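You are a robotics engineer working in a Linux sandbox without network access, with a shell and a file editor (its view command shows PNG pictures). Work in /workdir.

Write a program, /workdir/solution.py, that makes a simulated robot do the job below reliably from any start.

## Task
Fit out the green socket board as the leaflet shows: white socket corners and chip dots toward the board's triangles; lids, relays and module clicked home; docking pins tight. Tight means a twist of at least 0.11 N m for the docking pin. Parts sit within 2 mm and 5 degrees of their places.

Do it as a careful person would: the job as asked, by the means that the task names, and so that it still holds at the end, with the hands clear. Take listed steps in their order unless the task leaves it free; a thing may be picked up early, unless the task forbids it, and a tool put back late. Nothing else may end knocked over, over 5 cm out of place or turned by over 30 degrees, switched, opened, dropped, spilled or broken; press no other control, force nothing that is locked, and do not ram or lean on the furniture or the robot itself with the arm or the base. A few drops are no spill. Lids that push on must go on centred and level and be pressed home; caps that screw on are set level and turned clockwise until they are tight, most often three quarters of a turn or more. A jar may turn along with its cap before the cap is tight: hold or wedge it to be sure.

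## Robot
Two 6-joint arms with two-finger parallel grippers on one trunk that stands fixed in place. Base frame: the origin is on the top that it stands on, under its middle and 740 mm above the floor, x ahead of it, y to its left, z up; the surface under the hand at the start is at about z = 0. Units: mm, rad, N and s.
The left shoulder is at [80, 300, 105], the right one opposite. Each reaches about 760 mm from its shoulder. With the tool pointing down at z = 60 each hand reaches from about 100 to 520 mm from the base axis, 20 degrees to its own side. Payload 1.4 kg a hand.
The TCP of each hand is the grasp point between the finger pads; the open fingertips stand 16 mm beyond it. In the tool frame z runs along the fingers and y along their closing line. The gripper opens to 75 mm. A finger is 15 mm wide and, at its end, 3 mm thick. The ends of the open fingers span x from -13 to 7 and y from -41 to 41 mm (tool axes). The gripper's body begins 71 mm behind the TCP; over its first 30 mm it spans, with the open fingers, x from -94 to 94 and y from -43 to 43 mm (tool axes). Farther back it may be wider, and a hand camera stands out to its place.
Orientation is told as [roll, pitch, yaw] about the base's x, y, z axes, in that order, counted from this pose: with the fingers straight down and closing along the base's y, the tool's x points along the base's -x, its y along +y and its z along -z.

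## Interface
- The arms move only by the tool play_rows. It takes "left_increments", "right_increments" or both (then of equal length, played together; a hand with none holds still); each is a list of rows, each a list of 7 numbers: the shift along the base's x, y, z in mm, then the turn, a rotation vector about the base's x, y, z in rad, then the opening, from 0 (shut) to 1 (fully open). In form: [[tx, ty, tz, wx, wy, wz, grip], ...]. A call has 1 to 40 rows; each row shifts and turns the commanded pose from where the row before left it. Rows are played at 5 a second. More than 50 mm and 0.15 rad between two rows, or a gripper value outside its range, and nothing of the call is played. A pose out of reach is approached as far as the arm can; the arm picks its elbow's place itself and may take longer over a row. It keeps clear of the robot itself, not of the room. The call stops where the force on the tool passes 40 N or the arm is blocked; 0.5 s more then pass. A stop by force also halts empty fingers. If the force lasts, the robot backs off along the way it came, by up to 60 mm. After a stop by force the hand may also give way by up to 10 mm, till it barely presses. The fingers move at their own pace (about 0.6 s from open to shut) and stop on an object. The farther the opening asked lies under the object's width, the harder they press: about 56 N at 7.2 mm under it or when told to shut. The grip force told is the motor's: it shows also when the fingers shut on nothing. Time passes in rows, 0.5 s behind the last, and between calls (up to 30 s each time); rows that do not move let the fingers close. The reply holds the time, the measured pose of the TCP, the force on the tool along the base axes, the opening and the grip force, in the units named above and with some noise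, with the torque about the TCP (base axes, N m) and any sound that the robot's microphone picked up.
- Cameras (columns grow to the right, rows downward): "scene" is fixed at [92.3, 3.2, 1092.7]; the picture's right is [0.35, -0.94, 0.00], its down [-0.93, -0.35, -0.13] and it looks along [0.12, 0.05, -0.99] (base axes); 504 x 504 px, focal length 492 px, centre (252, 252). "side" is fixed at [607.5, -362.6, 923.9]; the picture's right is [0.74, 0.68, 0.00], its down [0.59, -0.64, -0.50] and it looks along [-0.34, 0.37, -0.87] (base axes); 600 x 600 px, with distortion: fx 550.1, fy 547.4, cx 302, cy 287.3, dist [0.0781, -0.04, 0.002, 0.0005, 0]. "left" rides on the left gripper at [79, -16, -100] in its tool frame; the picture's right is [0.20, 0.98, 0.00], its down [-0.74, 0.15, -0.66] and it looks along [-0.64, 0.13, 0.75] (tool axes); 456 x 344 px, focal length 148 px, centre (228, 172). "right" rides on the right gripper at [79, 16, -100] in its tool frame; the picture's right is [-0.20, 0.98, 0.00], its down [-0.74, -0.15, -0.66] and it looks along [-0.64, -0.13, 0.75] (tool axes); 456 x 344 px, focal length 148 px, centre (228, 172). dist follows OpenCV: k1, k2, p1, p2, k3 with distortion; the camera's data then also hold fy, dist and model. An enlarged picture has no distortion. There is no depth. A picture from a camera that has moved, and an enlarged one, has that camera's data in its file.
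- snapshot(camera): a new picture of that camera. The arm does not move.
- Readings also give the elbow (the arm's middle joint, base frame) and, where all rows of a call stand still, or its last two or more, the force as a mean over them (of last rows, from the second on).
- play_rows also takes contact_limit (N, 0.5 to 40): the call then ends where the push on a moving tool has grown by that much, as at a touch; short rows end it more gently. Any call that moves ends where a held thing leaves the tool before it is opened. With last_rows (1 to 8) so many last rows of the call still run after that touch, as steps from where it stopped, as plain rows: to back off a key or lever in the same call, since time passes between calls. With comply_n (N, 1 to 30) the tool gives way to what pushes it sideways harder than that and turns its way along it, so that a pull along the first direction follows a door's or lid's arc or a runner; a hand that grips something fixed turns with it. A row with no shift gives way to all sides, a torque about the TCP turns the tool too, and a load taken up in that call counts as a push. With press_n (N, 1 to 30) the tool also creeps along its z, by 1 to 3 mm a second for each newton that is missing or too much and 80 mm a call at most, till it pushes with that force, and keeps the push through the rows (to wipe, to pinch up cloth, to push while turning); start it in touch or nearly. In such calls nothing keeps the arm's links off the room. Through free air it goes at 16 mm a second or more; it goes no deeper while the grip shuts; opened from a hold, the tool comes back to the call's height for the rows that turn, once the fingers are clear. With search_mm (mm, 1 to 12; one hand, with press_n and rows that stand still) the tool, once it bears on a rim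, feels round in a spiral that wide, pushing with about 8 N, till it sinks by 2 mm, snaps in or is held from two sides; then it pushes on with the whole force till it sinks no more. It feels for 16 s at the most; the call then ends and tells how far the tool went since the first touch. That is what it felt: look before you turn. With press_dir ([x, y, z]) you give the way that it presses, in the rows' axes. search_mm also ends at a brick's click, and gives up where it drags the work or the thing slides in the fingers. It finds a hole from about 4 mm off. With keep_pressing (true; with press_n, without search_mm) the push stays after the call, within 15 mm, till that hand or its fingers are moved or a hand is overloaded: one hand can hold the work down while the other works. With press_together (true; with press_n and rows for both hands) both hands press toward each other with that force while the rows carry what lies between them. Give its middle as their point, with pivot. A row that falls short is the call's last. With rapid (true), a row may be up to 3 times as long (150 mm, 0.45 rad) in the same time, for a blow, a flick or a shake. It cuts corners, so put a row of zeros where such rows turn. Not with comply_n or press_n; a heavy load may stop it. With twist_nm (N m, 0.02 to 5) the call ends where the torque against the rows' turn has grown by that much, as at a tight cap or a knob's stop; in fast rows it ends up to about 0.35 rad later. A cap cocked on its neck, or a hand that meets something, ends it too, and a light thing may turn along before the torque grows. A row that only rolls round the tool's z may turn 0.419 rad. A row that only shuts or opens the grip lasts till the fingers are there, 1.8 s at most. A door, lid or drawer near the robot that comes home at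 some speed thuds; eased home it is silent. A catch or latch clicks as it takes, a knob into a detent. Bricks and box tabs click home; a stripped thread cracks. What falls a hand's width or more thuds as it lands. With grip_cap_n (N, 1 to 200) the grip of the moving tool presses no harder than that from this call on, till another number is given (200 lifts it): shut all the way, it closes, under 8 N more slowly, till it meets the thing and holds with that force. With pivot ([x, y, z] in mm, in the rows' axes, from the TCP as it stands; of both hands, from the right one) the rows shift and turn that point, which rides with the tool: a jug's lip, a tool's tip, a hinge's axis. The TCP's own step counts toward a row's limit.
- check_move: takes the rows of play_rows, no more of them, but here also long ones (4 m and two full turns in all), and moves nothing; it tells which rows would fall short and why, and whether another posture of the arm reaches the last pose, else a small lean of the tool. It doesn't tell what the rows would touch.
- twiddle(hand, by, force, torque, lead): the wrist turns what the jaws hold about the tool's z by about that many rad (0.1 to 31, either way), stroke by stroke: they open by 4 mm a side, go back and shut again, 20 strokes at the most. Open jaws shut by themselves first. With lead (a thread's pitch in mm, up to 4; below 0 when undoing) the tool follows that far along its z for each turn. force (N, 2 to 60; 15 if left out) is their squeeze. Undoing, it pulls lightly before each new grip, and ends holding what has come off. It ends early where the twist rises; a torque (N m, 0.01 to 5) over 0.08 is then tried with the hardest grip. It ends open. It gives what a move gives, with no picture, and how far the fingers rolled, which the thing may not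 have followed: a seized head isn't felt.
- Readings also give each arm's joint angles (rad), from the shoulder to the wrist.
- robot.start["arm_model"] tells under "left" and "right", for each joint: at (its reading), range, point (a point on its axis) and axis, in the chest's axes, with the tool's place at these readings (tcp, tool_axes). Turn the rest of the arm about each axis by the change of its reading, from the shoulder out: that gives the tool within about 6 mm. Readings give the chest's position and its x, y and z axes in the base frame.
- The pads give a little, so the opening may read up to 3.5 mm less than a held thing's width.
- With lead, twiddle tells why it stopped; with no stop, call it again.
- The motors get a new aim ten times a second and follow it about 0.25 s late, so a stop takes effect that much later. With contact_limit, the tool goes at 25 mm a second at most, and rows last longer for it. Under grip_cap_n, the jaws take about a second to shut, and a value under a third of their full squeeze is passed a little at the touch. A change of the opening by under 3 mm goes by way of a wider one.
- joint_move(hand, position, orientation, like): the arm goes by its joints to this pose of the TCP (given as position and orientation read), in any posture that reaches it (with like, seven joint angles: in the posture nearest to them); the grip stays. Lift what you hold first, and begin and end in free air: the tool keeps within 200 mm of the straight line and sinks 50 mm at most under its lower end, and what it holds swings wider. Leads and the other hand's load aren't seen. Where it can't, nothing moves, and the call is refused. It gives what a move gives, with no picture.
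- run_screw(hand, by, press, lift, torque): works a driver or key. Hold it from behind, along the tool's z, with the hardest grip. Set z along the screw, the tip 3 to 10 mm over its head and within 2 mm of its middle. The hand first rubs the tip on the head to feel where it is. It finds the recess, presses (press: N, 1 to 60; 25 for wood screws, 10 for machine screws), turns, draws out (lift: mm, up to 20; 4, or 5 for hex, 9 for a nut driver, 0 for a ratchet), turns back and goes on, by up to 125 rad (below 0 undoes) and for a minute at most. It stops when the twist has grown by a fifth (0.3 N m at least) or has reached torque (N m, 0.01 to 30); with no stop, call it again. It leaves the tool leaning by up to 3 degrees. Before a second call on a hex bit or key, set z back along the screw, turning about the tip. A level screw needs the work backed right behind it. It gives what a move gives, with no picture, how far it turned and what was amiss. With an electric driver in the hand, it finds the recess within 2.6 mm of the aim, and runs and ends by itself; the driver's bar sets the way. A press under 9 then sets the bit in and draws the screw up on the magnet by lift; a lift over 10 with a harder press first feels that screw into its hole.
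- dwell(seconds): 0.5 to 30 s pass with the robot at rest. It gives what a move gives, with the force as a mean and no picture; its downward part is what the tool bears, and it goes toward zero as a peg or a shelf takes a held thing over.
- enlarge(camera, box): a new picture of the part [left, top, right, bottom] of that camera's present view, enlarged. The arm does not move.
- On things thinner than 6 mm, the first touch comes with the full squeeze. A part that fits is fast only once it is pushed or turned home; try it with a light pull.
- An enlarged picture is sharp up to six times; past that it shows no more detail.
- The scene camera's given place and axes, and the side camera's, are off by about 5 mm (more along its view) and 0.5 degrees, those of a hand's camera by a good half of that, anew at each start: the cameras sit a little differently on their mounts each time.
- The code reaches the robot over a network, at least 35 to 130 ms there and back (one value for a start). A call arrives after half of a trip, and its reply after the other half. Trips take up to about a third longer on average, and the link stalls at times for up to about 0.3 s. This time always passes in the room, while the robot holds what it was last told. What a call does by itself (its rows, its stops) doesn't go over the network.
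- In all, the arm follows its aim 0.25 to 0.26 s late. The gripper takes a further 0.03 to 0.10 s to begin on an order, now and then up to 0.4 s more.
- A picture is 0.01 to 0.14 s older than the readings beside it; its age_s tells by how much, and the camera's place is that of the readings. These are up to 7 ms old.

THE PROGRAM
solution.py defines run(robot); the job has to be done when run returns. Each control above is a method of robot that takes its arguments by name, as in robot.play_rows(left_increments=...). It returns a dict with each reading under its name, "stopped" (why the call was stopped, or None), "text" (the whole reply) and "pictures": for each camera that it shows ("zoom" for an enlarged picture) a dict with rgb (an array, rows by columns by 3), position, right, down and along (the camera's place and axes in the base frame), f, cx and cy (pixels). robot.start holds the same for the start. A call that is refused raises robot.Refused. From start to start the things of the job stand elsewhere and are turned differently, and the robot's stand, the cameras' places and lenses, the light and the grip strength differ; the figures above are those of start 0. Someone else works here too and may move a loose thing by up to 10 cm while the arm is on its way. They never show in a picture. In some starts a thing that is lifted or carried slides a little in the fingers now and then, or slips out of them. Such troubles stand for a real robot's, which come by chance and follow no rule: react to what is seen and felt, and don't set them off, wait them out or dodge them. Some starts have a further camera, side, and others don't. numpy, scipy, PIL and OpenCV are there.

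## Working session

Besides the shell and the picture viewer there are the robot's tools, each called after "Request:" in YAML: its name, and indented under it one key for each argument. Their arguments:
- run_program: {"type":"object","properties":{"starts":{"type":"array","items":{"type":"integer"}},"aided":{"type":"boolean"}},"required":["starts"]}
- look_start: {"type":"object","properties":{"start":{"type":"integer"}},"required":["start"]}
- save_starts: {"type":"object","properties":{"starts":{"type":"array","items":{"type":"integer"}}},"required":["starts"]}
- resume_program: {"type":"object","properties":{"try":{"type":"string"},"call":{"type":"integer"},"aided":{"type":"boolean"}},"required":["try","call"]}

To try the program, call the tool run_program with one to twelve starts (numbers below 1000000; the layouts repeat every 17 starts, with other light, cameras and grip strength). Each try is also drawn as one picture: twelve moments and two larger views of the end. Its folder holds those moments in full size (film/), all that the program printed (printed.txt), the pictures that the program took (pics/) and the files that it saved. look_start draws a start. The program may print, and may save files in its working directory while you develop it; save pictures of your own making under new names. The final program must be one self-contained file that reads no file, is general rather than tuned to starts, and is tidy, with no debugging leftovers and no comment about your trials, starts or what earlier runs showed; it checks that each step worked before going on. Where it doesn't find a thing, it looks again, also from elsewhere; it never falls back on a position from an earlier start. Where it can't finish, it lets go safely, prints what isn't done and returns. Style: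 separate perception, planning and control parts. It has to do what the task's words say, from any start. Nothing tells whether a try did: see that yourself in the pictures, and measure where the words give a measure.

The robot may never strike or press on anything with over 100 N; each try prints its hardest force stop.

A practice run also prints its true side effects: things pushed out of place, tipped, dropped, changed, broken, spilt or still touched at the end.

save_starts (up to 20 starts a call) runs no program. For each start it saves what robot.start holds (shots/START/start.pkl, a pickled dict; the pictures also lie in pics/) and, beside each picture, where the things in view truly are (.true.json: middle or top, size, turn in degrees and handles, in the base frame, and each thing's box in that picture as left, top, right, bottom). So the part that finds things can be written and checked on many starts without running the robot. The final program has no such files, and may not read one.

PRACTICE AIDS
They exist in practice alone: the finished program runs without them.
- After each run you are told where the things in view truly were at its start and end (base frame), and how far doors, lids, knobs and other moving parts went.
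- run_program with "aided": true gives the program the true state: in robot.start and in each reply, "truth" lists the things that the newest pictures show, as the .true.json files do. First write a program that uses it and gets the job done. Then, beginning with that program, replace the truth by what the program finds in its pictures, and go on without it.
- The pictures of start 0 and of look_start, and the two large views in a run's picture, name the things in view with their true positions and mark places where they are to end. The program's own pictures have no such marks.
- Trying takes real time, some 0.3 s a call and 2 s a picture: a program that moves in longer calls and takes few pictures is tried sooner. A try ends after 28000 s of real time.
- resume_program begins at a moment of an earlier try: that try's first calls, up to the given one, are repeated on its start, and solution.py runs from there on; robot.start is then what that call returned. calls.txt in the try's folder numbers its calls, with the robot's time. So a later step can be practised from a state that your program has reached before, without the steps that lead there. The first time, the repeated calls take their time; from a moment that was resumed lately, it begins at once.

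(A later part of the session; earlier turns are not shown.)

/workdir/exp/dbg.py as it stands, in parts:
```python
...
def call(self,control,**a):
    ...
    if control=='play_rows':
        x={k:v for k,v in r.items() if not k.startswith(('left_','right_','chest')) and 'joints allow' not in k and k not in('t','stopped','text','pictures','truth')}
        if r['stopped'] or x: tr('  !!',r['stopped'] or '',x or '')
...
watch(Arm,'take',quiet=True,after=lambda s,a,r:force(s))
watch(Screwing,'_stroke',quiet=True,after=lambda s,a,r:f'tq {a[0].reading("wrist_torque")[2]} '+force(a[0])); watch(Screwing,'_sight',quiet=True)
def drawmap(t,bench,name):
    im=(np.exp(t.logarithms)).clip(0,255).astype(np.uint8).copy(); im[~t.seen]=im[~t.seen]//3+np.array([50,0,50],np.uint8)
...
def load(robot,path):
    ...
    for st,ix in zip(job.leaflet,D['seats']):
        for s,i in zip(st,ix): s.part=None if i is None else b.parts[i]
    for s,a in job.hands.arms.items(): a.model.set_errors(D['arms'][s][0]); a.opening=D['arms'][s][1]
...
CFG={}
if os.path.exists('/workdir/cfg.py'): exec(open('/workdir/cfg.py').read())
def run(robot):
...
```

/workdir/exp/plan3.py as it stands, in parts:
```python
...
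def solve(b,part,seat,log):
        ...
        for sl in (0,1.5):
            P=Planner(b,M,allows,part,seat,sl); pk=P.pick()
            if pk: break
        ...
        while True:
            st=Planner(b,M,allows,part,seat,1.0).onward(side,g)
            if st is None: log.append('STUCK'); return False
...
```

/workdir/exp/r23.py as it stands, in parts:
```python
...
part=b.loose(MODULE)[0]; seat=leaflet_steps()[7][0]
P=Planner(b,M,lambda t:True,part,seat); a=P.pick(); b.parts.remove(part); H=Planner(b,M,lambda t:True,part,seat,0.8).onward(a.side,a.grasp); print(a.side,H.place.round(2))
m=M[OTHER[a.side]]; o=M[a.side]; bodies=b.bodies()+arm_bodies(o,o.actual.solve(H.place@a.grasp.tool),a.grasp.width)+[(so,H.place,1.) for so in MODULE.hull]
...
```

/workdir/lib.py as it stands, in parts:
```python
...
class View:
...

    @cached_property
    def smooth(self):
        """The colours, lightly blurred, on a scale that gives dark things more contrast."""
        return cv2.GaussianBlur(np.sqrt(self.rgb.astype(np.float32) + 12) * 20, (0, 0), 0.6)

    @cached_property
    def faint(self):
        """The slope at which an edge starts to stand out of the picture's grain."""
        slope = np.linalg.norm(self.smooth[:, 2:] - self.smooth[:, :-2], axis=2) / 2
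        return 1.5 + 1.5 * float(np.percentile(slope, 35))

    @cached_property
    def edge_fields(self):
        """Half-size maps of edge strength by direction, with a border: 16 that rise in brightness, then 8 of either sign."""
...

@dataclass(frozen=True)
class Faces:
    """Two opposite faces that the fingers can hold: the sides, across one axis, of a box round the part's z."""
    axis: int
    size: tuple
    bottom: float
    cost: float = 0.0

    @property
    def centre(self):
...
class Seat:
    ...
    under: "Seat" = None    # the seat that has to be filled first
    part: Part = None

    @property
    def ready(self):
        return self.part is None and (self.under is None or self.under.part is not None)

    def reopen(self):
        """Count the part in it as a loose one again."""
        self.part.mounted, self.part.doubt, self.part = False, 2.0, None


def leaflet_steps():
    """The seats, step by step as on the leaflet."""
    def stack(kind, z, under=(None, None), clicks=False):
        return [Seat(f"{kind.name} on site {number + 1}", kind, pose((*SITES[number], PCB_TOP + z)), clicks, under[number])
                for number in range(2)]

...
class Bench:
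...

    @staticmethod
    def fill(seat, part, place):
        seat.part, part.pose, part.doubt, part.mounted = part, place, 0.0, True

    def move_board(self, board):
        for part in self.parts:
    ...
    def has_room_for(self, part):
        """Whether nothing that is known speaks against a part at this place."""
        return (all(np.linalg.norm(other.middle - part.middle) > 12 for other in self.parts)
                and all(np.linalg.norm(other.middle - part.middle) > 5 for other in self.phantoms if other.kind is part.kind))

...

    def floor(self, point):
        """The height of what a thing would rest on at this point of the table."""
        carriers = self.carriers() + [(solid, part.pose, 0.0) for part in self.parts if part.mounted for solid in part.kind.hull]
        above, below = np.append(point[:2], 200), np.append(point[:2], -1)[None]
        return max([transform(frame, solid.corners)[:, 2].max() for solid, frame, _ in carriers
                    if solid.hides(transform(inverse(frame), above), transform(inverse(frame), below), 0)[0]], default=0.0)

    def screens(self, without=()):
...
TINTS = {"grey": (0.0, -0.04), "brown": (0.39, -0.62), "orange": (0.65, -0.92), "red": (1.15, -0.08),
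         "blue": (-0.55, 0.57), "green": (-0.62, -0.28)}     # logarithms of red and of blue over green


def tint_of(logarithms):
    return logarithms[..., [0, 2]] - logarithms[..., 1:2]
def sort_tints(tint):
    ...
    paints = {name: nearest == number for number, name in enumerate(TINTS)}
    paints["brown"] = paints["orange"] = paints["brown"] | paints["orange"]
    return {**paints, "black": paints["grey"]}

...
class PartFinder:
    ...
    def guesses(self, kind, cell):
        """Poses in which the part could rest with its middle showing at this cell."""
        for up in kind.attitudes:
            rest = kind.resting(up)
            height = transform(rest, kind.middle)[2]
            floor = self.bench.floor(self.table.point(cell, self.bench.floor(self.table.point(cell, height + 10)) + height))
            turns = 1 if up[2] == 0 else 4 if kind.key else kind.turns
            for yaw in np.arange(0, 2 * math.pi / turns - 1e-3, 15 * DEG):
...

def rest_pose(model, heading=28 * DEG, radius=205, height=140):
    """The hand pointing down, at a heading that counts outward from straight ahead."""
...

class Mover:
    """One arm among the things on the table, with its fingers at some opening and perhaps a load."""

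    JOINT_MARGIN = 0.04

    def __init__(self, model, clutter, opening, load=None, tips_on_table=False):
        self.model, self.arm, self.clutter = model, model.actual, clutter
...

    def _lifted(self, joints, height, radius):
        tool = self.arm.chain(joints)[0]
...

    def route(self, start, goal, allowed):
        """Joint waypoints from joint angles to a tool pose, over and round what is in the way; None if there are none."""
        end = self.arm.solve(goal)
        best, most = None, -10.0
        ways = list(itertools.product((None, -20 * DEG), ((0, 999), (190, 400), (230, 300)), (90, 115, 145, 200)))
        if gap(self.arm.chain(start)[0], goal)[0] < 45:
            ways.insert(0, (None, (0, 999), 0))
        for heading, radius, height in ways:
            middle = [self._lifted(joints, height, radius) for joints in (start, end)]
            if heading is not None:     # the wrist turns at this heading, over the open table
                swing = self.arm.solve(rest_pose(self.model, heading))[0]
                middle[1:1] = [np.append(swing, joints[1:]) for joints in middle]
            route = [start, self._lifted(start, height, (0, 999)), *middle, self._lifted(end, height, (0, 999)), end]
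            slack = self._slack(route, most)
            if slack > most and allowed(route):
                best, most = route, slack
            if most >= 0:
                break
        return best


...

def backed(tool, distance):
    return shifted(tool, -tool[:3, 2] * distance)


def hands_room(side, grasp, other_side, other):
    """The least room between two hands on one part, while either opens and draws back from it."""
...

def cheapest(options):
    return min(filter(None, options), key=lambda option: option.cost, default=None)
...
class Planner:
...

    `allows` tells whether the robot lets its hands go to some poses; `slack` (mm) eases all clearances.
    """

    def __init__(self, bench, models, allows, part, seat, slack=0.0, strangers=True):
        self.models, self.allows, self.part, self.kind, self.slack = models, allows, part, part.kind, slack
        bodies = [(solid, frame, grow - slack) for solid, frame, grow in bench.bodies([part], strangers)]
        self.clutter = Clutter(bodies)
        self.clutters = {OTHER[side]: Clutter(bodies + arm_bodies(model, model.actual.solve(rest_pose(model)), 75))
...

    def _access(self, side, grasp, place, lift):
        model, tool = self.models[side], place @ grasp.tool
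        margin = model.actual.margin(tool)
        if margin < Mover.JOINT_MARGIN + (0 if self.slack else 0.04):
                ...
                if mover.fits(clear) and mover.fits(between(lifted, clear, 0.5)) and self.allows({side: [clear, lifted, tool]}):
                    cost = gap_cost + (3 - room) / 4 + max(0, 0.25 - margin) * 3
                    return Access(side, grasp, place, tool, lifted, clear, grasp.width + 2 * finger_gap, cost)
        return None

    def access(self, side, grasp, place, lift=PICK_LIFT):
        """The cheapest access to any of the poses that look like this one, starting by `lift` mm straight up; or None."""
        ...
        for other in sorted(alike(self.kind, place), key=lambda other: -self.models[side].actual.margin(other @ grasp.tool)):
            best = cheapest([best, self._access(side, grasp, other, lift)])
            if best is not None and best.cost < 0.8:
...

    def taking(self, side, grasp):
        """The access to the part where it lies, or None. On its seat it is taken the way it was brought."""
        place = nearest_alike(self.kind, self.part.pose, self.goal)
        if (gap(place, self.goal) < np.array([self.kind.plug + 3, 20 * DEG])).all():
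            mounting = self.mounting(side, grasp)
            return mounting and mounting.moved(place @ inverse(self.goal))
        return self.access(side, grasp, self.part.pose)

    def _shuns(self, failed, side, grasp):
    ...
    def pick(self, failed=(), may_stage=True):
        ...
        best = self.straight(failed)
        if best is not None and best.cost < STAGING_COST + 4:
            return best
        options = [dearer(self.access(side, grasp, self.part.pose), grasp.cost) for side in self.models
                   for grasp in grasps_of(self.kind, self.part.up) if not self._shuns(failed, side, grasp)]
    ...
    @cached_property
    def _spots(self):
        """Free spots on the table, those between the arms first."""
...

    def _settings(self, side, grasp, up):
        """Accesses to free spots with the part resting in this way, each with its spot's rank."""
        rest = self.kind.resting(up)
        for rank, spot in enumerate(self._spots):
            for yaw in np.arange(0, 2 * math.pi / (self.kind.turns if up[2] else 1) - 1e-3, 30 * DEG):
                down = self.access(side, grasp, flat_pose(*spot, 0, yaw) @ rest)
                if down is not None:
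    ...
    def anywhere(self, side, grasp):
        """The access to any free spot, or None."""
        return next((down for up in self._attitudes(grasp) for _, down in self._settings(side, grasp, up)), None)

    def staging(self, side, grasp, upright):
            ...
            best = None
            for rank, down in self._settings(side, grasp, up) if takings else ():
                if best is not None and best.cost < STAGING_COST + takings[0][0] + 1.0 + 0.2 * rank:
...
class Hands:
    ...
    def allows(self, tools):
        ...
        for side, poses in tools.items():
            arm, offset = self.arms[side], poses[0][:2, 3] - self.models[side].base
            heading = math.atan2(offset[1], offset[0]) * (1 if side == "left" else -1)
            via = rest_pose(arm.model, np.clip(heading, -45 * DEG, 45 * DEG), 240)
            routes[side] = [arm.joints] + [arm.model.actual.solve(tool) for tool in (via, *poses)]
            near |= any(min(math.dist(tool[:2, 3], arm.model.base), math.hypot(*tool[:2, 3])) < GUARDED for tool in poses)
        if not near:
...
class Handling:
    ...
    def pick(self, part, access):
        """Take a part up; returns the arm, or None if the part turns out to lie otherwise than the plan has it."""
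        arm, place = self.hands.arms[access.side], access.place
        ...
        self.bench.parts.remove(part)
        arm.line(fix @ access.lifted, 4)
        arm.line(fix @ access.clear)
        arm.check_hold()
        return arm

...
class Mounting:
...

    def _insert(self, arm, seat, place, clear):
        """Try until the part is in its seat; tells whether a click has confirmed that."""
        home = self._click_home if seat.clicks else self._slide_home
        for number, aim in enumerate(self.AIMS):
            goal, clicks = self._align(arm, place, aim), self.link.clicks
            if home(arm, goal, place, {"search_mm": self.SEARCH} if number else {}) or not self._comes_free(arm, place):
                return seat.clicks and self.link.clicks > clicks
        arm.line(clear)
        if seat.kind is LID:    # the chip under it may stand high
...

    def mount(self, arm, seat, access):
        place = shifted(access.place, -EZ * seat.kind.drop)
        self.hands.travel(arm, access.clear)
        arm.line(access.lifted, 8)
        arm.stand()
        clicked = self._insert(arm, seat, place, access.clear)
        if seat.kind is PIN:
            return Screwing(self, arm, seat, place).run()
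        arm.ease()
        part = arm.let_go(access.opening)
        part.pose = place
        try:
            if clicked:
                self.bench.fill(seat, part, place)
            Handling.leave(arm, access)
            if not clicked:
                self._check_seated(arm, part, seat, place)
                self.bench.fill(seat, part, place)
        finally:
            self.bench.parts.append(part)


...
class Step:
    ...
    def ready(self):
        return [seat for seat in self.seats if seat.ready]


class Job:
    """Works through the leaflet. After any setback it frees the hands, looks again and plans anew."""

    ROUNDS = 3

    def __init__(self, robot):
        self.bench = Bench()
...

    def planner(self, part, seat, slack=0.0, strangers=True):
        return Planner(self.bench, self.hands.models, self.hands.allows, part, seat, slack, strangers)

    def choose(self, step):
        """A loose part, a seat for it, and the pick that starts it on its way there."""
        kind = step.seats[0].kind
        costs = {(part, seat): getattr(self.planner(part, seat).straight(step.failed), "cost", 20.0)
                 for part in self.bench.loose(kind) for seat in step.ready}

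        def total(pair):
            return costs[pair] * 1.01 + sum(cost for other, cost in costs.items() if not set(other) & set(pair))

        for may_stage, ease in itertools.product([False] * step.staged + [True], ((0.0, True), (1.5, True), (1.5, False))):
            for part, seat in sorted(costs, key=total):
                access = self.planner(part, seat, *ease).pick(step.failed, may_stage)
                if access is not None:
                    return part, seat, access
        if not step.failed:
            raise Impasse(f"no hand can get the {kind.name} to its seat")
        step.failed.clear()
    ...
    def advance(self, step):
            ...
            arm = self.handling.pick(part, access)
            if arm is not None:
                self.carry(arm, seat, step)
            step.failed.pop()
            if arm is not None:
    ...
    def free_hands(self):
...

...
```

```bash
cd /workdir && cat > /tmp/e.py <<'E'
import sys; sys.path.insert(0,'/workdir')
from ed import edit
edit('38_',('''    part: Part = None

    @property
    def ready(self):
        return self.part is None and (self.under is None or self.under.part is not None)

    def reopen(self):
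        """Count the part in it as a loose one again."""
        self.part.mounted, self.part.doubt, self.part = False, 2.0, None
''','''    part: Part = None
    finished: bool = False  # a docking pin is in its seat before it is tight

    @property
    def ready(self):
        return not self.finished and (self.under is None or self.under.finished)

    def fill(self, part, place):
        part.pose, part.doubt, part.mounted = place, 0.0, True
        self.part, self.finished = part, self.kind is not PIN

    def reopen(self):
        """Count the part in it as a loose one again."""
        self.part.mounted, self.part.doubt = False, 2.0
        self.part, self.finished = None, False
'''),
('''    @staticmethod
    def fill(seat, part, place):
        seat.part, part.pose, part.doubt, part.mounted = part, place, 0.0, True

''',''),
('''        return (all(np.linalg.norm(other.middle - part.middle) > 12 for other in self.parts)
''','''        return (part.middle[2] > self.floor(part.middle) - 3
                and all(np.linalg.norm(other.middle - part.middle) > 12 for other in self.parts)
'''),
('''    def floor(self, point):
        """The height of what a thing would rest on at this point of the table."""
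        carriers = self.carriers() + [(solid, part.pose, 0.0) for part in self.parts if part.mounted for solid in part.kind.hull]
        above, below = np.append(point[:2], 200), np.append(point[:2], -1)[None]
        return max([transform(frame, solid.corners)[:, 2].max() for solid, frame, _ in carriers
                    if solid.hides(transform(inverse(frame), above), transform(inverse(frame), below), 0)[0]], default=0.0)
''','''    def floor(self, point, slant=(0, 0), rise=0.0):
        """The height of what a thing would rest on at this point of the table.

        Seen along a slant, the thing's middle, `rise` over its foot, moves off the point by `slant` for each mm of height.
        """
        bodies = self.carriers() + [(solid, part.pose, 0.0) for part in self.parts if part.mounted for solid in part.kind.hull]
        tops = [0.0]
        for solid, frame, _ in bodies:
            top = transform(frame, solid.corners)[:, 2].max()
            if solid.depth(transform(inverse(frame), [*(point[:2] + np.multiply(slant, top + rise)), top - 0.5])) > 0:
                tops.append(top)
        return max(tops)
'''))
edit('45_',('''    paints["brown"] = paints["orange"] = paints["brown"] | paints["orange"]
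''','''    gleaming = np.linalg.norm(tint - np.float32(GLEAMING_BROWN), axis=-1) < 0.16
    paints["brown"] = paints["orange"] = paints["brown"] | paints["orange"] | gleaming
'''),
('''over green

''','''over green
GLEAMING_BROWN = (0.33, -0.3)

'''))
edit('47_',('''        for up in kind.attitudes:
            rest = kind.resting(up)
            height = transform(rest, kind.middle)[2]
            floor = self.bench.floor(self.table.point(cell, self.bench.floor(self.table.point(cell, height + 10)) + height))
''','''        foot = self.table.point(cell, 0)
        for up in kind.attitudes:
            rest = kind.resting(up)
            height = transform(rest, kind.middle)[2]
            floor = self.bench.floor(foot, (self.table.point(cell, 1) - foot)[:2], height)
'''))
edit('62_',('''def rest_pose(model''','''def backed(tool, distance):
    return shifted(tool, -tool[:3, 2] * distance)


def rest_pose(model'''),
('''

class Mover:''','''

def gateway(model, tool):
    """A pose over the open table from which the hand can head for a tool pose near the robot's body."""
    offset = tool[:2, 3] - model.base
    heading = math.atan2(offset[1], offset[0]) * (1 if model.side == "left" else -1)
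    return rest_pose(model, np.clip(heading, -45 * DEG, 45 * DEG), 240)


class Mover:'''),
('''    def route(self, start, goal, allowed):
        """Joint waypoints from joint angles to a tool pose, over and round what is in the way; None if there are none."""
        end = self.arm.solve(goal)
        best, most = None, -10.0
        ways = list(itertools.product((None, -20 * DEG), ((0, 999), (190, 400), (230, 300)), (90, 115, 145, 200)))
        if gap(self.arm.chain(start)[0], goal)[0] < 45:
            ways.insert(0, (None, (0, 999), 0))
        for heading, radius, height in ways:
            middle = [self._lifted(joints, height, radius) for joints in (start, end)]
            if heading is not None:     # the wrist turns at this heading, over the open table
                swing = self.arm.solve(rest_pose(self.model, heading))[0]
                middle[1:1] = [np.append(swing, joints[1:]) for joints in middle]
            route = [start, self._lifted(start, height, (0, 999)), *middle, self._lifted(end, height, (0, 999)), end]
            slack = self._slack(route, most)
            if slack > most and allowed(route):
                best, most = route, slack
            if most >= 0:
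                break
        return best
''','''    def _arch(self, start, end, heading, radius, height):
        """A route at some height and range of radius; given a heading, the wrist does its turning there."""
        middle = [self._lifted(joints, height, radius) for joints in (start, end)]
        if heading is not None:
            swing = self.arm.solve(rest_pose(self.model, heading))[0]
            middle[1:1] = [np.append(swing, joints[1:]) for joints in middle]
        return [start, self._lifted(start, height), *middle, self._lifted(end, height), end]

    def _arches(self, start, end):
        if gap(self.arm.chain(start)[0], self.arm.chain(end)[0])[0] < 45:
            yield [start, end]
        for way in itertools.product((None, -20 * DEG), (self.ANY_RADIUS, (190, 400), (230, 300)), (90, 115, 145, 200)):
            yield self._arch(start, end, *way)

    def _exits(self, joints):
        """These joint angles, and others with more room to which the way from them is free."""
        tool, random = self.arm.chain(joints)[0], np.random.default_rng(0)
        nearby = (nudged(backed(tool, random.uniform(0, 90)), random.normal(size=6) * [50, 50, 30, 0.2, 0.2, 0.2]) for _ in range(120))
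        roomy = (self.arm.solve(other) for other in itertools.chain([gateway(self.model, tool)], nearby) if self.fits(other, 15))
        return [joints, *itertools.islice((other for other in roomy if self._slack([joints, other], -4) >= -4), 8)]

    def _detours(self, start, end):
        pairs = itertools.product(enumerate(self._exits(start)), enumerate(self._exits(end)))
        for (_, first), (_, last) in sorted(pairs, key=lambda pair: pair[0][0] + pair[1][0]):
            yield [start, *self._arch(first, last, None, self.ANY_RADIUS, 0), end]

    def route(self, start, goal, allowed):
        """Joint waypoints from joint angles to a tool pose, over and round what is in the way; None if there are none."""
        best, most = None, -10.0
        for routes, enough in ((self._arches, 0), (self._detours, -5)):
            for route in routes(start, self.arm.solve(goal)) if best is None else ():
                slack = self._slack(route, most)
                if slack > most and allowed(route):
                    best, most = route, slack
                if most >= enough:
                    break
        return best
'''),
("    def _lifted(self, joints, height, radius):","    def _lifted(self, joints, height, radius=ANY_RADIUS):"),
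("    JOINT_MARGIN = 0.04\n","    JOINT_MARGIN = 0.04\n    ANY_RADIUS = (0, 999)\n"))
edit('64_',('''def backed(tool, distance):
    return shifted(tool, -tool[:3, 2] * distance)
''','''def banked(tool, width, bank):
    """A tool that closes level, tipped sideways and raised so far that its lower finger keeps its height."""
    pivot = transform(tool, PAD)
    return pose(pivot + EZ * (width / 2 + 9) * abs(math.sin(bank))) @ turn(unit(tool[:3, 0] * [1, 1, 0]), bank) @ pose(-pivot) @ tool
'''))
edit('66_',('''    `allows` tells whether the robot lets its hands go to some poses; `slack` (mm) eases all clearances.
    """

    def __init__(self, bench, models, allows, part, seat, slack=0.0, strangers=True):
        self.models, self.allows, self.part, self.kind, self.slack = models, allows, part, part.kind, slack
        bodies = [(solid, frame, grow - slack) for solid, frame, grow in bench.bodies([part], strangers)]
''','''    `allows` tells whether the robot lets its hands go to some poses.
    """

    def __init__(self, bench, models, allows, part, seat, ease=Ease()):
        self.models, self.allows, self.part, self.kind = models, allows, part, part.kind
        self.slack, self.banks = ease.slack, ease.banks
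        bodies = [(solid, frame, grow - ease.slack) for solid, frame, grow in bench.bodies([part], ease.strangers)]
'''),
('''def cheapest(options):''','''@dataclass(frozen=True)
class Ease:
    """How far a plan may depart from the most careful way."""
    slack: float = 0.0      # comes off all clearances
    strangers: bool = True  # whether it heeds the things that are only guessed at
    banks: tuple = (0,)     # by which the hand may tip sideways to take the part


def cheapest(options):'''),
('''    def _access(self, side, grasp, place, lift):
        model, tool = self.models[side], place @ grasp.tool
''','''    def _access(self, side, grasp, place, lift, bank):
        model, tool = self.models[side], banked(place @ grasp.tool, grasp.width, bank)
'''),
('''                    cost = gap_cost + (3 - room) / 4 + max(0, 0.25 - margin) * 3
''','''                    cost = gap_cost + (3 - room) / 4 + max(0, 0.25 - margin) * 3 + 15 * bank * bank
'''),
('''    def access(self, side, grasp, place, lift=PICK_LIFT):''','''    def access(self, side, grasp, place, lift=PICK_LIFT, bank=0.0):'''),
("self._access(side, grasp, other, lift)])","self._access(side, grasp, other, lift, bank)])"),
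('''    def taking(self, side, grasp):
        """The access to the part where it lies, or None. On its seat it is taken the way it was brought."""
        place = nearest_alike(self.kind, self.part.pose, self.goal)
        if (gap(place, self.goal) < np.array([self.kind.plug + 3, 20 * DEG])).all():
            mounting = self.mounting(side, grasp)
            return mounting and mounting.moved(place @ inverse(self.goal))
        return self.access(side, grasp, self.part.pose)
''','''    @cached_property
    def on_seat(self):
        """Whether the part stands in its seat or on the seat's rim."""
        place = nearest_alike(self.kind, self.part.pose, self.goal)
        return (gap(place, self.goal) < np.array([self.kind.plug + 8, 20 * DEG])).all()

    def taking(self, side, grasp):
        """The access to the part where it lies, or None. On its seat it is taken the way it was brought."""
        if self.on_seat:
            mounting = self.mounting(side, grasp)
            return mounting and mounting.moved(nearest_alike(self.kind, self.part.pose, self.goal) @ inverse(self.goal))
        return next(filter(None, (self.access(side, grasp, self.part.pose, bank=bank) for bank in self.banks)), None)
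'''),
('''        if best is not None and best.cost < STAGING_COST + 4:
            return best
        options = [dearer(self.access(side, grasp, self.part.pose), grasp.cost) for side''','''        if self.on_seat or (best is not None and best.cost < STAGING_COST + 4):
            return best
        options = [dearer(self.taking(side, grasp), grasp.cost) for side'''),
('''    def _settings(self, side, grasp, up):
        """Accesses to free spots with the part resting in this way, each with its spot's rank."""
        rest = self.kind.resting(up)
        for rank, spot in enumerate(self._spots):
            for yaw in np.arange(0, 2 * math.pi / (self.kind.turns if up[2] else 1) - 1e-3, 30 * DEG):
''','''    def _settings(self, side, grasp, rest):
        """Accesses to free spots, over which the part has this pose, each with its spot's rank."""
        for rank, spot in enumerate(self._spots):
            for yaw in np.arange(0, 2 * math.pi / len(alike(self.kind, rest)) - 1e-3, 30 * DEG):
'''),
('''        """The access to any free spot, or None."""
        return next((down for up in self._attitudes(grasp) for _, down in self._settings(side, grasp, up)), None)
''','''        """The access to any free spot, or None. A part that cannot be set down flat is let go just over the table."""
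        hanging = pose(EZ * max(TIP + 1, transform(inverse(grasp.tool), self.kind.points)[:, 2].max()), TOOL_DOWN) @ inverse(grasp.tool)
        rests = [self.kind.resting(up) for up in self._attitudes(grasp)] + [hanging]
        return next((down for rest in rests for _, down in self._settings(side, grasp, rest)), None)
'''),
("for rank, down in self._settings(side, grasp, up) if takings else ():","for rank, down in self._settings(side, grasp, self.kind.resting(up)) if takings else ():"))
edit('72_',('''            arm, offset = self.arms[side], poses[0][:2, 3] - self.models[side].base
            heading = math.atan2(offset[1], offset[0]) * (1 if side == "left" else -1)
            via = rest_pose(arm.model, np.clip(heading, -45 * DEG, 45 * DEG), 240)
            routes[side] = [arm.joints] + [arm.model.actual.solve(tool) for tool in (via, *poses)]
''','''            arm = self.arms[side]
            routes[side] = [arm.joints] + [arm.model.actual.solve(tool) for tool in (gateway(arm.model, poses[0]), *poses)]
'''))
edit('74_',('''    def _spots(self):''','''    def reconsider(self, kind):
        """Look at the loose parts of a kind from near by, where they may turn out to lie otherwise or to be none."""
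        for part in self.bench.loose(kind):
            table = self._look_at(part.middle)
            if table is not None and table.shows(part.middle[None], 14)[0]:
                self.bench.parts.remove(part)
                discover([PartFinder(table, self.bench)], self.bench)
                self.bench.phantoms.append(part)

    def _spots(self):'''))
edit('76_',('''        """Take a part up; returns the arm, or None if the part turns out to lie otherwise than the plan has it."""''',
'''        """Take a part, and lift it unless it is on its seat; returns the arm, or None if it lies otherwise than planned."""'''),
('''        arm.line(fix @ access.lifted, 4)
        arm.line(fix @ access.clear)
        arm.check_hold()
''','''        if not access.mounts:
            arm.line(fix @ access.lifted, 4)
            arm.line(fix @ access.clear)
        arm.check_hold()
'''),
('''    def _insert(self, arm, seat, place, clear):
        """Try until the part is in its seat; tells whether a click has confirmed that."""
        home = self._click_home if seat.clicks else self._slide_home
        for number, aim in enumerate(self.AIMS):
            goal, clicks = self._align(arm, place, aim), self.link.clicks
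            if home(arm, goal, place, {"search_mm": self.SEARCH} if number else {}) or not self._comes_free(arm, place):
                return seat.clicks and self.link.clicks > clicks
''','''    def _stays(self, arm, seat, place):
        """Tells whether a part that was taken on its seat is home there; if not, lifts it free."""
        goal = self._measure(arm, place, 5)
        shift = difference(goal, arm.held_pose)[0]
        if np.hypot(*shift[:2]) < 2.5:
            if (seat.kind is PIN and shift[2] < PIN_ENTRY + 1) or (seat.clicks and self._click_home(arm, goal, place, {})):
                return True
        return not self._comes_free(arm, place)

    def _insert(self, arm, seat, place, clear):
        """Try until the part is in its seat."""
        home = self._click_home if seat.clicks else self._slide_home
        for number, aim in enumerate(self.AIMS):
            goal = self._align(arm, place, aim)
            if home(arm, goal, place, {"search_mm": self.SEARCH} if number else {}) or not self._comes_free(arm, place):
                return
'''),
('''    def mount(self, arm, seat, access):
        place = shifted(access.place, -EZ * seat.kind.drop)
        self.hands.travel(arm, access.clear)
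        arm.line(access.lifted, 8)
        arm.stand()
        clicked = self._insert(arm, seat, place, access.clear)
        if seat.kind is PIN:
            return Screwing(self, arm, seat, place).run()
        arm.ease()
        part = arm.let_go(access.opening)
        part.pose = place
        try:
            if clicked:
                self.bench.fill(seat, part, place)
            Handling.leave(arm, access)
            if not clicked:
                self._check_seated(arm, part, seat, place)
                self.bench.fill(seat, part, place)
        finally:
            self.bench.parts.append(part)
''','''    def mount(self, arm, seat, access, on_seat=False):
        """Bring the held part to its seat, unless it was taken there, put it in and let go of it."""
        place = nearest_alike(seat.kind, access.place, arm.held_pose) if on_seat else access.place
        place, clicks = shifted(place, -EZ * seat.kind.drop), self.link.clicks
        if not on_seat:
            self.hands.travel(arm, access.clear)
            arm.line(access.lifted, 8)
            arm.stand()
        if not (on_seat and self._stays(arm, seat, place)):
            self._insert(arm, seat, place, access.clear)
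        sure = seat.kind is PIN or (seat.clicks and self.link.clicks > clicks)
        if seat.kind is PIN:
            Screwing(self, seat).stroke(arm, arm.pose, arm.held_pose[:3, 3])
        arm.ease()
        part = arm.let_go(access.opening)
        part.pose = place
        try:
            if sure:
                seat.fill(part, place)
            Handling.leave(arm, access)
            if not sure:
                self._check_seated(arm, part, seat, place)
                seat.fill(part, place)
        finally:
            self.bench.parts.append(part)
'''))
open('/workdir/src/78_screwing.py','w').write('''

class Screwing:
    """Turns a docking pin that stands in its bush down its thread until it is tight."""

    GRIP, TWIST = 35.0, 0.22    # N and N m: the fingers slip at well over this twist, and well under what strips the thread
    OPENING, STEP, PITCH = 32.0, 0.13, 1.0
    STROKES = 30

    def __init__(self, mounting, seat):
        self.mounting, self.hands, self.bench = mounting, mounting.hands, mounting.bench
        self.seat, self.place = seat, self.bench.board @ seat.place
        self.clutter = Clutter(self.bench.bodies([seat.part]))

    def _arc(self, arm, tool, axis, direction):
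        """The poses through which the tool can turn about the pin, until something is in the way."""
        mover, poses = Mover(arm.model, self.clutter, self.OPENING), []
        for angle in np.arange(1, 48) * self.STEP * direction:
            turned = pose(axis) @ turn(EZ, angle) @ pose(-axis) @ tool
            if not mover.fits(turned, -1.0) or arm.model.actual.margin(turned) < 0.12:
                break
            poses.append(turned)
        return poses

    @staticmethod
    def _grip_pose(goal, height, yaw):
        """The upright tool round the collar of a pin that stands this high over its seat."""
        return pose(goal[:3, 3] + EZ * (height + PIN.floor + 0.5 + TIP), rotation(EZ * yaw) @ TOOL_DOWN)

    def _approach(self):
        """Bring the arm that has the longest strokes to just over the pin; returns that arm."""
        options = [(self._arc(arm, self._grip_pose(self.place, 0, yaw), self.place[:3, 3], -1), arm)
                   for arm in self.hands.arms.values() for yaw in np.arange(12) * 30 * DEG]
        arc, arm = max(options, key=lambda option: len(option[0]) + 6 * (gap(option[1].pose, self.place)[0] < 120))
        if len(arc) < 3:
            raise Setback(f"no hand can turn the {self.seat.name}")
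        self.hands.park(self.hands.other(arm))
        arm.opening = self.OPENING
        self.hands.travel(arm, shifted(arc[len(arc) // 2], EZ * 62))
        arm.stand()
        return arm

    def stroke(self, arm, tool, axis):
        """Turn clockwise as far as the hand can go; tells the angle, and whether the twist stopped it."""
        arc = self._arc(arm, tool, axis, -1)
        sinking = np.linspace(0.6, 0.6 + len(arc) * self.STEP * self.PITCH / (2 * math.pi), len(arc))
        before = arm.pose
        free = not arc or arm.visit([shifted(turned, -EZ * z) for turned, z in zip(arc, sinking)], may_stop=True, twist_nm=self.TWIST)
        return -yaw_of(arm.pose @ inverse(before)) % (2 * math.pi), not free

    def _sight(self, arm, height):
        """The seat's true pose, and how high over it the pin stands."""
        view, camera = arm.look(self.place[:3, 3] + EZ * 25, 50)
        fix = self.mounting.sight_board(arm, view, camera, [(PIN.screen, shifted(self.place, EZ * height), 2.0)], 4)
        goal = fix @ self.place
        fit = search_shape(PIN.shape, shifted(goal, EZ * height), spread([0.4, 0.4, 2], [3 * DEG, 3 * DEG, 0.1 * DEG]),
                           view, camera, 5, [arm.fingers(), (BOARD_SHAPE, fix @ self.bench.board, -0.3)])
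        if fit.support < 0.4 or fit.pose[2, 2] < math.cos(8 * DEG):
            self.seat.reopen()
            raise Setback(f"the {self.seat.name} does not stand in its bush")
        return goal, float(np.clip(fit.pose[2, 3] - goal[2, 3], 0, PIN.plug))

    def _tighten(self, arm):
        height, stops = PIN_ENTRY, 0
        for _ in range(self.STROKES):
            goal, height = self._sight(arm, height)
            if stops >= 2 and height < 1.2:
                return
            tool = self._grip_pose(goal, height, yaw_of(pose(axes=arm.pose[:3, :3] @ TOOL_DOWN)))
            arc = [tool] + self._arc(arm, tool, goal[:3, 3], 1)
            arm.line(tool, 5)
            arm.visit(arc)
            arm.settle(arc[-1])
            arm.set_opening(0, grip_cap_n=self.GRIP)
            if abs(arm.width - 19) > 2.5:
                raise Setback(f"the {arm.side} hand did not get hold of the {self.seat.name}")
            angle, stopped = self.stroke(arm, arc[-1], goal[:3, 3])
            stops = stops + 1 if stopped and (not stops or angle < 1.6) else int(stopped)
            arm.set_opening(self.OPENING, may_stop=True)
        raise Setback(f"the {self.seat.name} is not yet tight")

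    def run(self):
        arm = self._approach()
        try:
            self._tighten(arm)
            self.seat.finished = True
        finally:
            arm.set_opening(self.OPENING, may_stop=True, grip_cap_n=200)
            arm.nudge(EZ * max(0, 100 - arm.pose[2, 3]), 10)
''')
edit('80_',('''        return [seat for seat in self.seats if seat.ready]
''','''        return [seat for seat in self.seats if seat.ready]

    @property
    def kind(self):
        return self.seats[0].kind
'''),
('''    ROUNDS = 3
''','''    ROUNDS = 3
    EASES = Ease(), Ease(1.5), Ease(1.5, False), Ease(1.5, False, (16 * DEG, -16 * DEG, 24 * DEG, -24 * DEG))
'''),
('''    def planner(self, part, seat, slack=0.0, strangers=True):
        return Planner(self.bench, self.hands.models, self.hands.allows, part, seat, slack, strangers)
''','''    def planner(self, part, seat, ease=Ease()):
        return Planner(self.bench, self.hands.models, self.hands.allows, part, seat, ease)
'''),
('''        kind = step.seats[0].kind
        costs = {(part, seat): getattr(self.planner(part, seat).straight(step.failed), "cost", 20.0)
                 for part in self.bench.loose(kind) for seat in step.ready}
''','''        planners = {pair: self.planner(*pair) for pair in itertools.product(self.bench.loose(step.kind), step.ready)}
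        pairs = [pair for pair in planners if planners[pair].on_seat] or planners
        costs = {pair: getattr(planners[pair].straight(step.failed), "cost", 20.0) for pair in pairs}
'''),
("[True], ((0.0, True), (1.5, True), (1.5, False))):","[True], self.EASES):"),
("self.planner(part, seat, *ease).pick(","self.planner(part, seat, ease).pick("),
('no hand can get the {kind.name} to its seat','no hand can get the {step.kind.name} to its seat'),
('''            if arm is not None:
                self.carry(arm, seat, step)
''','''            if arm is not None and access.mounts:
                self.mounting.mount(arm, seat, access.moved(self.planner(part, seat).way_home(access.place)), on_seat=True)
            elif arm is not None:
                self.carry(arm, seat, step)
'''),
("ways = (self.planner(arm.part, seat, *ease).onward(arm.side, arm.grasp) for ease in ((0.8, True), (2.0, False)))",
 "ways = (self.planner(arm.part, seat, ease).onward(arm.side, arm.grasp) for ease in (Ease(0.8), Ease(2.0, False)))"),
('''np.eye(4)), 1.0).anywhere''','''np.eye(4)), Ease(1.0)).anywhere'''),
('''        kind = step.seats[0].kind
        step.tries -= 1
        try:
            self.free_hands()
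            self.survey.refresh()
            self.survey.find(kind)
            if not self.bench.loose(kind):
                step.tries = 0
                raise Setback(f"no {kind.name} is to be found")
            self.advance(step)
        except Setback as setback:
            step.tries -= 5 * isinstance(setback, Impasse)
            print(f"Setback: {setback}.")
''','''        step.tries -= 1
        self.free_hands()
        self.survey.refresh()
        if all(seat.part is None for seat in step.ready):
            self.survey.find(step.kind)
            if not self.bench.loose(step.kind):
                step.tries = 0
                raise Setback(f"no {step.kind.name} is to be found")
            try:
                self.advance(step)
            except Impasse:
                step.tries -= 4
                self.survey.reconsider(step.kind)
                raise
        for seat in step.ready:
            if seat.part is not None:
                Screwing(self.mounting, seat).run()
'''),
('''            self.attempt(step)
        self.free_hands()
        filled = [seat for seat in self.seats if seat.part is not None]
''','''            try:
                self.attempt(step)
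            except Setback as setback:
                print(f"Setback: {setback}.")
        self.free_hands()
        filled = [seat for seat in self.seats if seat.finished]
'''),
("if any(seat.part is None for seat in self.seats):","if not all(seat.finished for seat in self.seats):"),
("for seat in self.seats if seat.part is None]\n        print","for seat in self.seats if not seat.finished]\n        print"))
# on-seat mounting: the access is carried back onto the seat inside mount()
edit('80_',("self.mounting.mount(arm, seat, access.moved(self.planner(part, seat).way_home(access.place)), on_seat=True)","self.mounting.mount(arm, seat, access, on_seat=True)"))
edit('76_',('''        place = nearest_alike(seat.kind, access.place, arm.held_pose) if on_seat else access.place
        place, clicks = shifted(place, -EZ * seat.kind.drop), self.link.clicks
''','''        place, clicks = nearest_alike(seat.kind, self.bench.board @ seat.place, access.place), self.link.clicks
'''))
s=open('/workdir/exp/dbg.py').read()
s=s.replace("watch(Screwing,'_stroke'","watch(Screwing,'_approach'); watch(Survey,'reconsider'); watch(Mounting,'_stays'); watch(Screwing,'stroke'")
s=s.replace("for s,i in zip(st,ix): s.part=None if i is None else b.parts[i]","for s,i in zip(st,ix): s.part=None if i is None else b.parts[i]; s.finished=i is not None")
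s=s.replace("if not k.startswith(('left_','right_','chest'))","if not k.startswith(('left_','right_','chest','stops so','stopped in'))")
s=s.replace("def drawmap(","""_det=Mover._detours
def det(self,*a): tr('DETOURS'); return _det(self,*a)
Mover._detours=det
def drawmap(""")
open('/workdir/exp/dbg.py','w').write(s)
E
python3 /tmp/e.py && python3 build.py exp/dbg.py && sed -i 's/Planner(b,M,allows,part,seat,sl)/Planner(b,M,allows,part,seat,Ease(sl))/; s/part,seat,1.0)/part,seat,Ease(1.0))/' exp/plan3.py && sed -i 's/part,seat,0.8)/part,seat,Ease(0.8))/' exp/r23.py && for f in r29 r23; do cat >> exp/$f.py <<'E'
import time; t0=time.time(); R=mv.route(q0,m.actual.chain(end)[0],lambda r:True); print('route',R and [m.actual.chain(q)[0][:3,3].round().tolist() for q in R],R and mv._slack(R,-99),time.time()-t0)
E
done; ./py exp/r29.py | tail -1;  ./py exp/r23.py runs/030_start23 936 | tail -1
(./py exp/fl.py runs/030_start{28,38,18,19,23,27} > /tmp/a.txt 2>&1 & ./py exp/fl.py runs/030_start{29,30} runs/025_start{34,37,39,41,43} > /tmp/b.txt 2>&1; wait; cat /tmp/a.txt /tmp/b.txt | cut -c1-400)
```

```text
route [[241.0, 396.0, 140.0], [241.0, 396.0, 140.0], [241.0, 396.0, 140.0], [241.0, 396.0, 140.0], [42.0, -190.0, 64.0], [42.0, -190.0, 64.0], [42.0, -190.0, 64.0], [42.0, -190.0, 64.0]] -2.055325049702443 0.6190643310546875
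route [[241.0, 396.0, 140.0], [241.0, 396.0, 140.0], [241.0, 396.0, 140.0], [241.0, 396.0, 140.0], [177.0, 93.0, 231.0], [177.0, 93.0, 231.0], [177.0, 93.0, 231.0], [200.0, 30.0, 183.0]] -1.5818531707946413 0.5362288951873779
runs/030_start28 26s ['heat sink d2.3 sameTrue yaw22']
runs/030_start38 25s ['MISS socket [369. 218.   8.] [socket sc0.23 su0.41 sh0.28] [socket sc0.65 su0.76 sh0.47] [orange relay sc0.32 su0.49 sh0.94] [heat sink sc-0.01 su0.29 sh0.77] [heat sink sc0.00 su0.32 sh0.76]', 'MISS lid [259. 169.   9.] [lid sc0.08 su0.35 sh0.35]', 'MISS orange relay [ 200. -349.   16.] ', 'black relay d0.3 sameTrue yaw-8', 'MISS black relay [ 198. -302.   16.] [heat sink s
runs/030_start18 11s []
runs/030_start19 9s ['MISS socket [166. 379.   8.] ']
runs/030_start23 14s []
runs/030_start27 9s []
runs/030_start29 13s ['heat sink d5.8 sameTrue yaw-1']
runs/030_start30 12s ['heat sink d6.0 sameTrue yaw-0']
runs/025_start34 12s []
runs/025_start37 12s ['heat sink d6.2 sameTrue yaw0', 'MISS docking pin [ 229. -287.   26.] [heat sink sc0.04 su0.35 sh1.00] [docking pin sc0.14 su0.71 sh1.00]', 'FALSE docking pin [430.  83.  10.] [sc0.51 su0.55 sh0.80]']
runs/025_start39 14s []
runs/025_start41 13s []
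runs/025_start43 14s []
```

```bash
cd /workdir && cat cfg.py && ls runs | tail -5 && wc -l src/*.py
```

```text
CFG={}
030_start28
030_start29
030_start30
030_start38
031_start8
    10 src/00_head.py
   144 src/10_geometry.py
    76 src/20_camera.py
   152 src/25_shapes.py
   136 src/30_fit.py
   208 src/35_models.py
   136 src/38_bench.py
    52 src/40_arm_model.py
   166 src/45_table.py
   154 src/47_parts.py
    67 src/50_closeups.py
    75 src/60_clearance.py
   137 src/62_routes.py
   108 src/64_grasps.py
   267 src/66_planner.py
   200 src/70_arm.py
   125 src/72_hands.py
   188 src/74_survey.py
   269 src/76_skills.py
    89 src/78_screwing.py
   159 src/80_job.py
  2918 total
```

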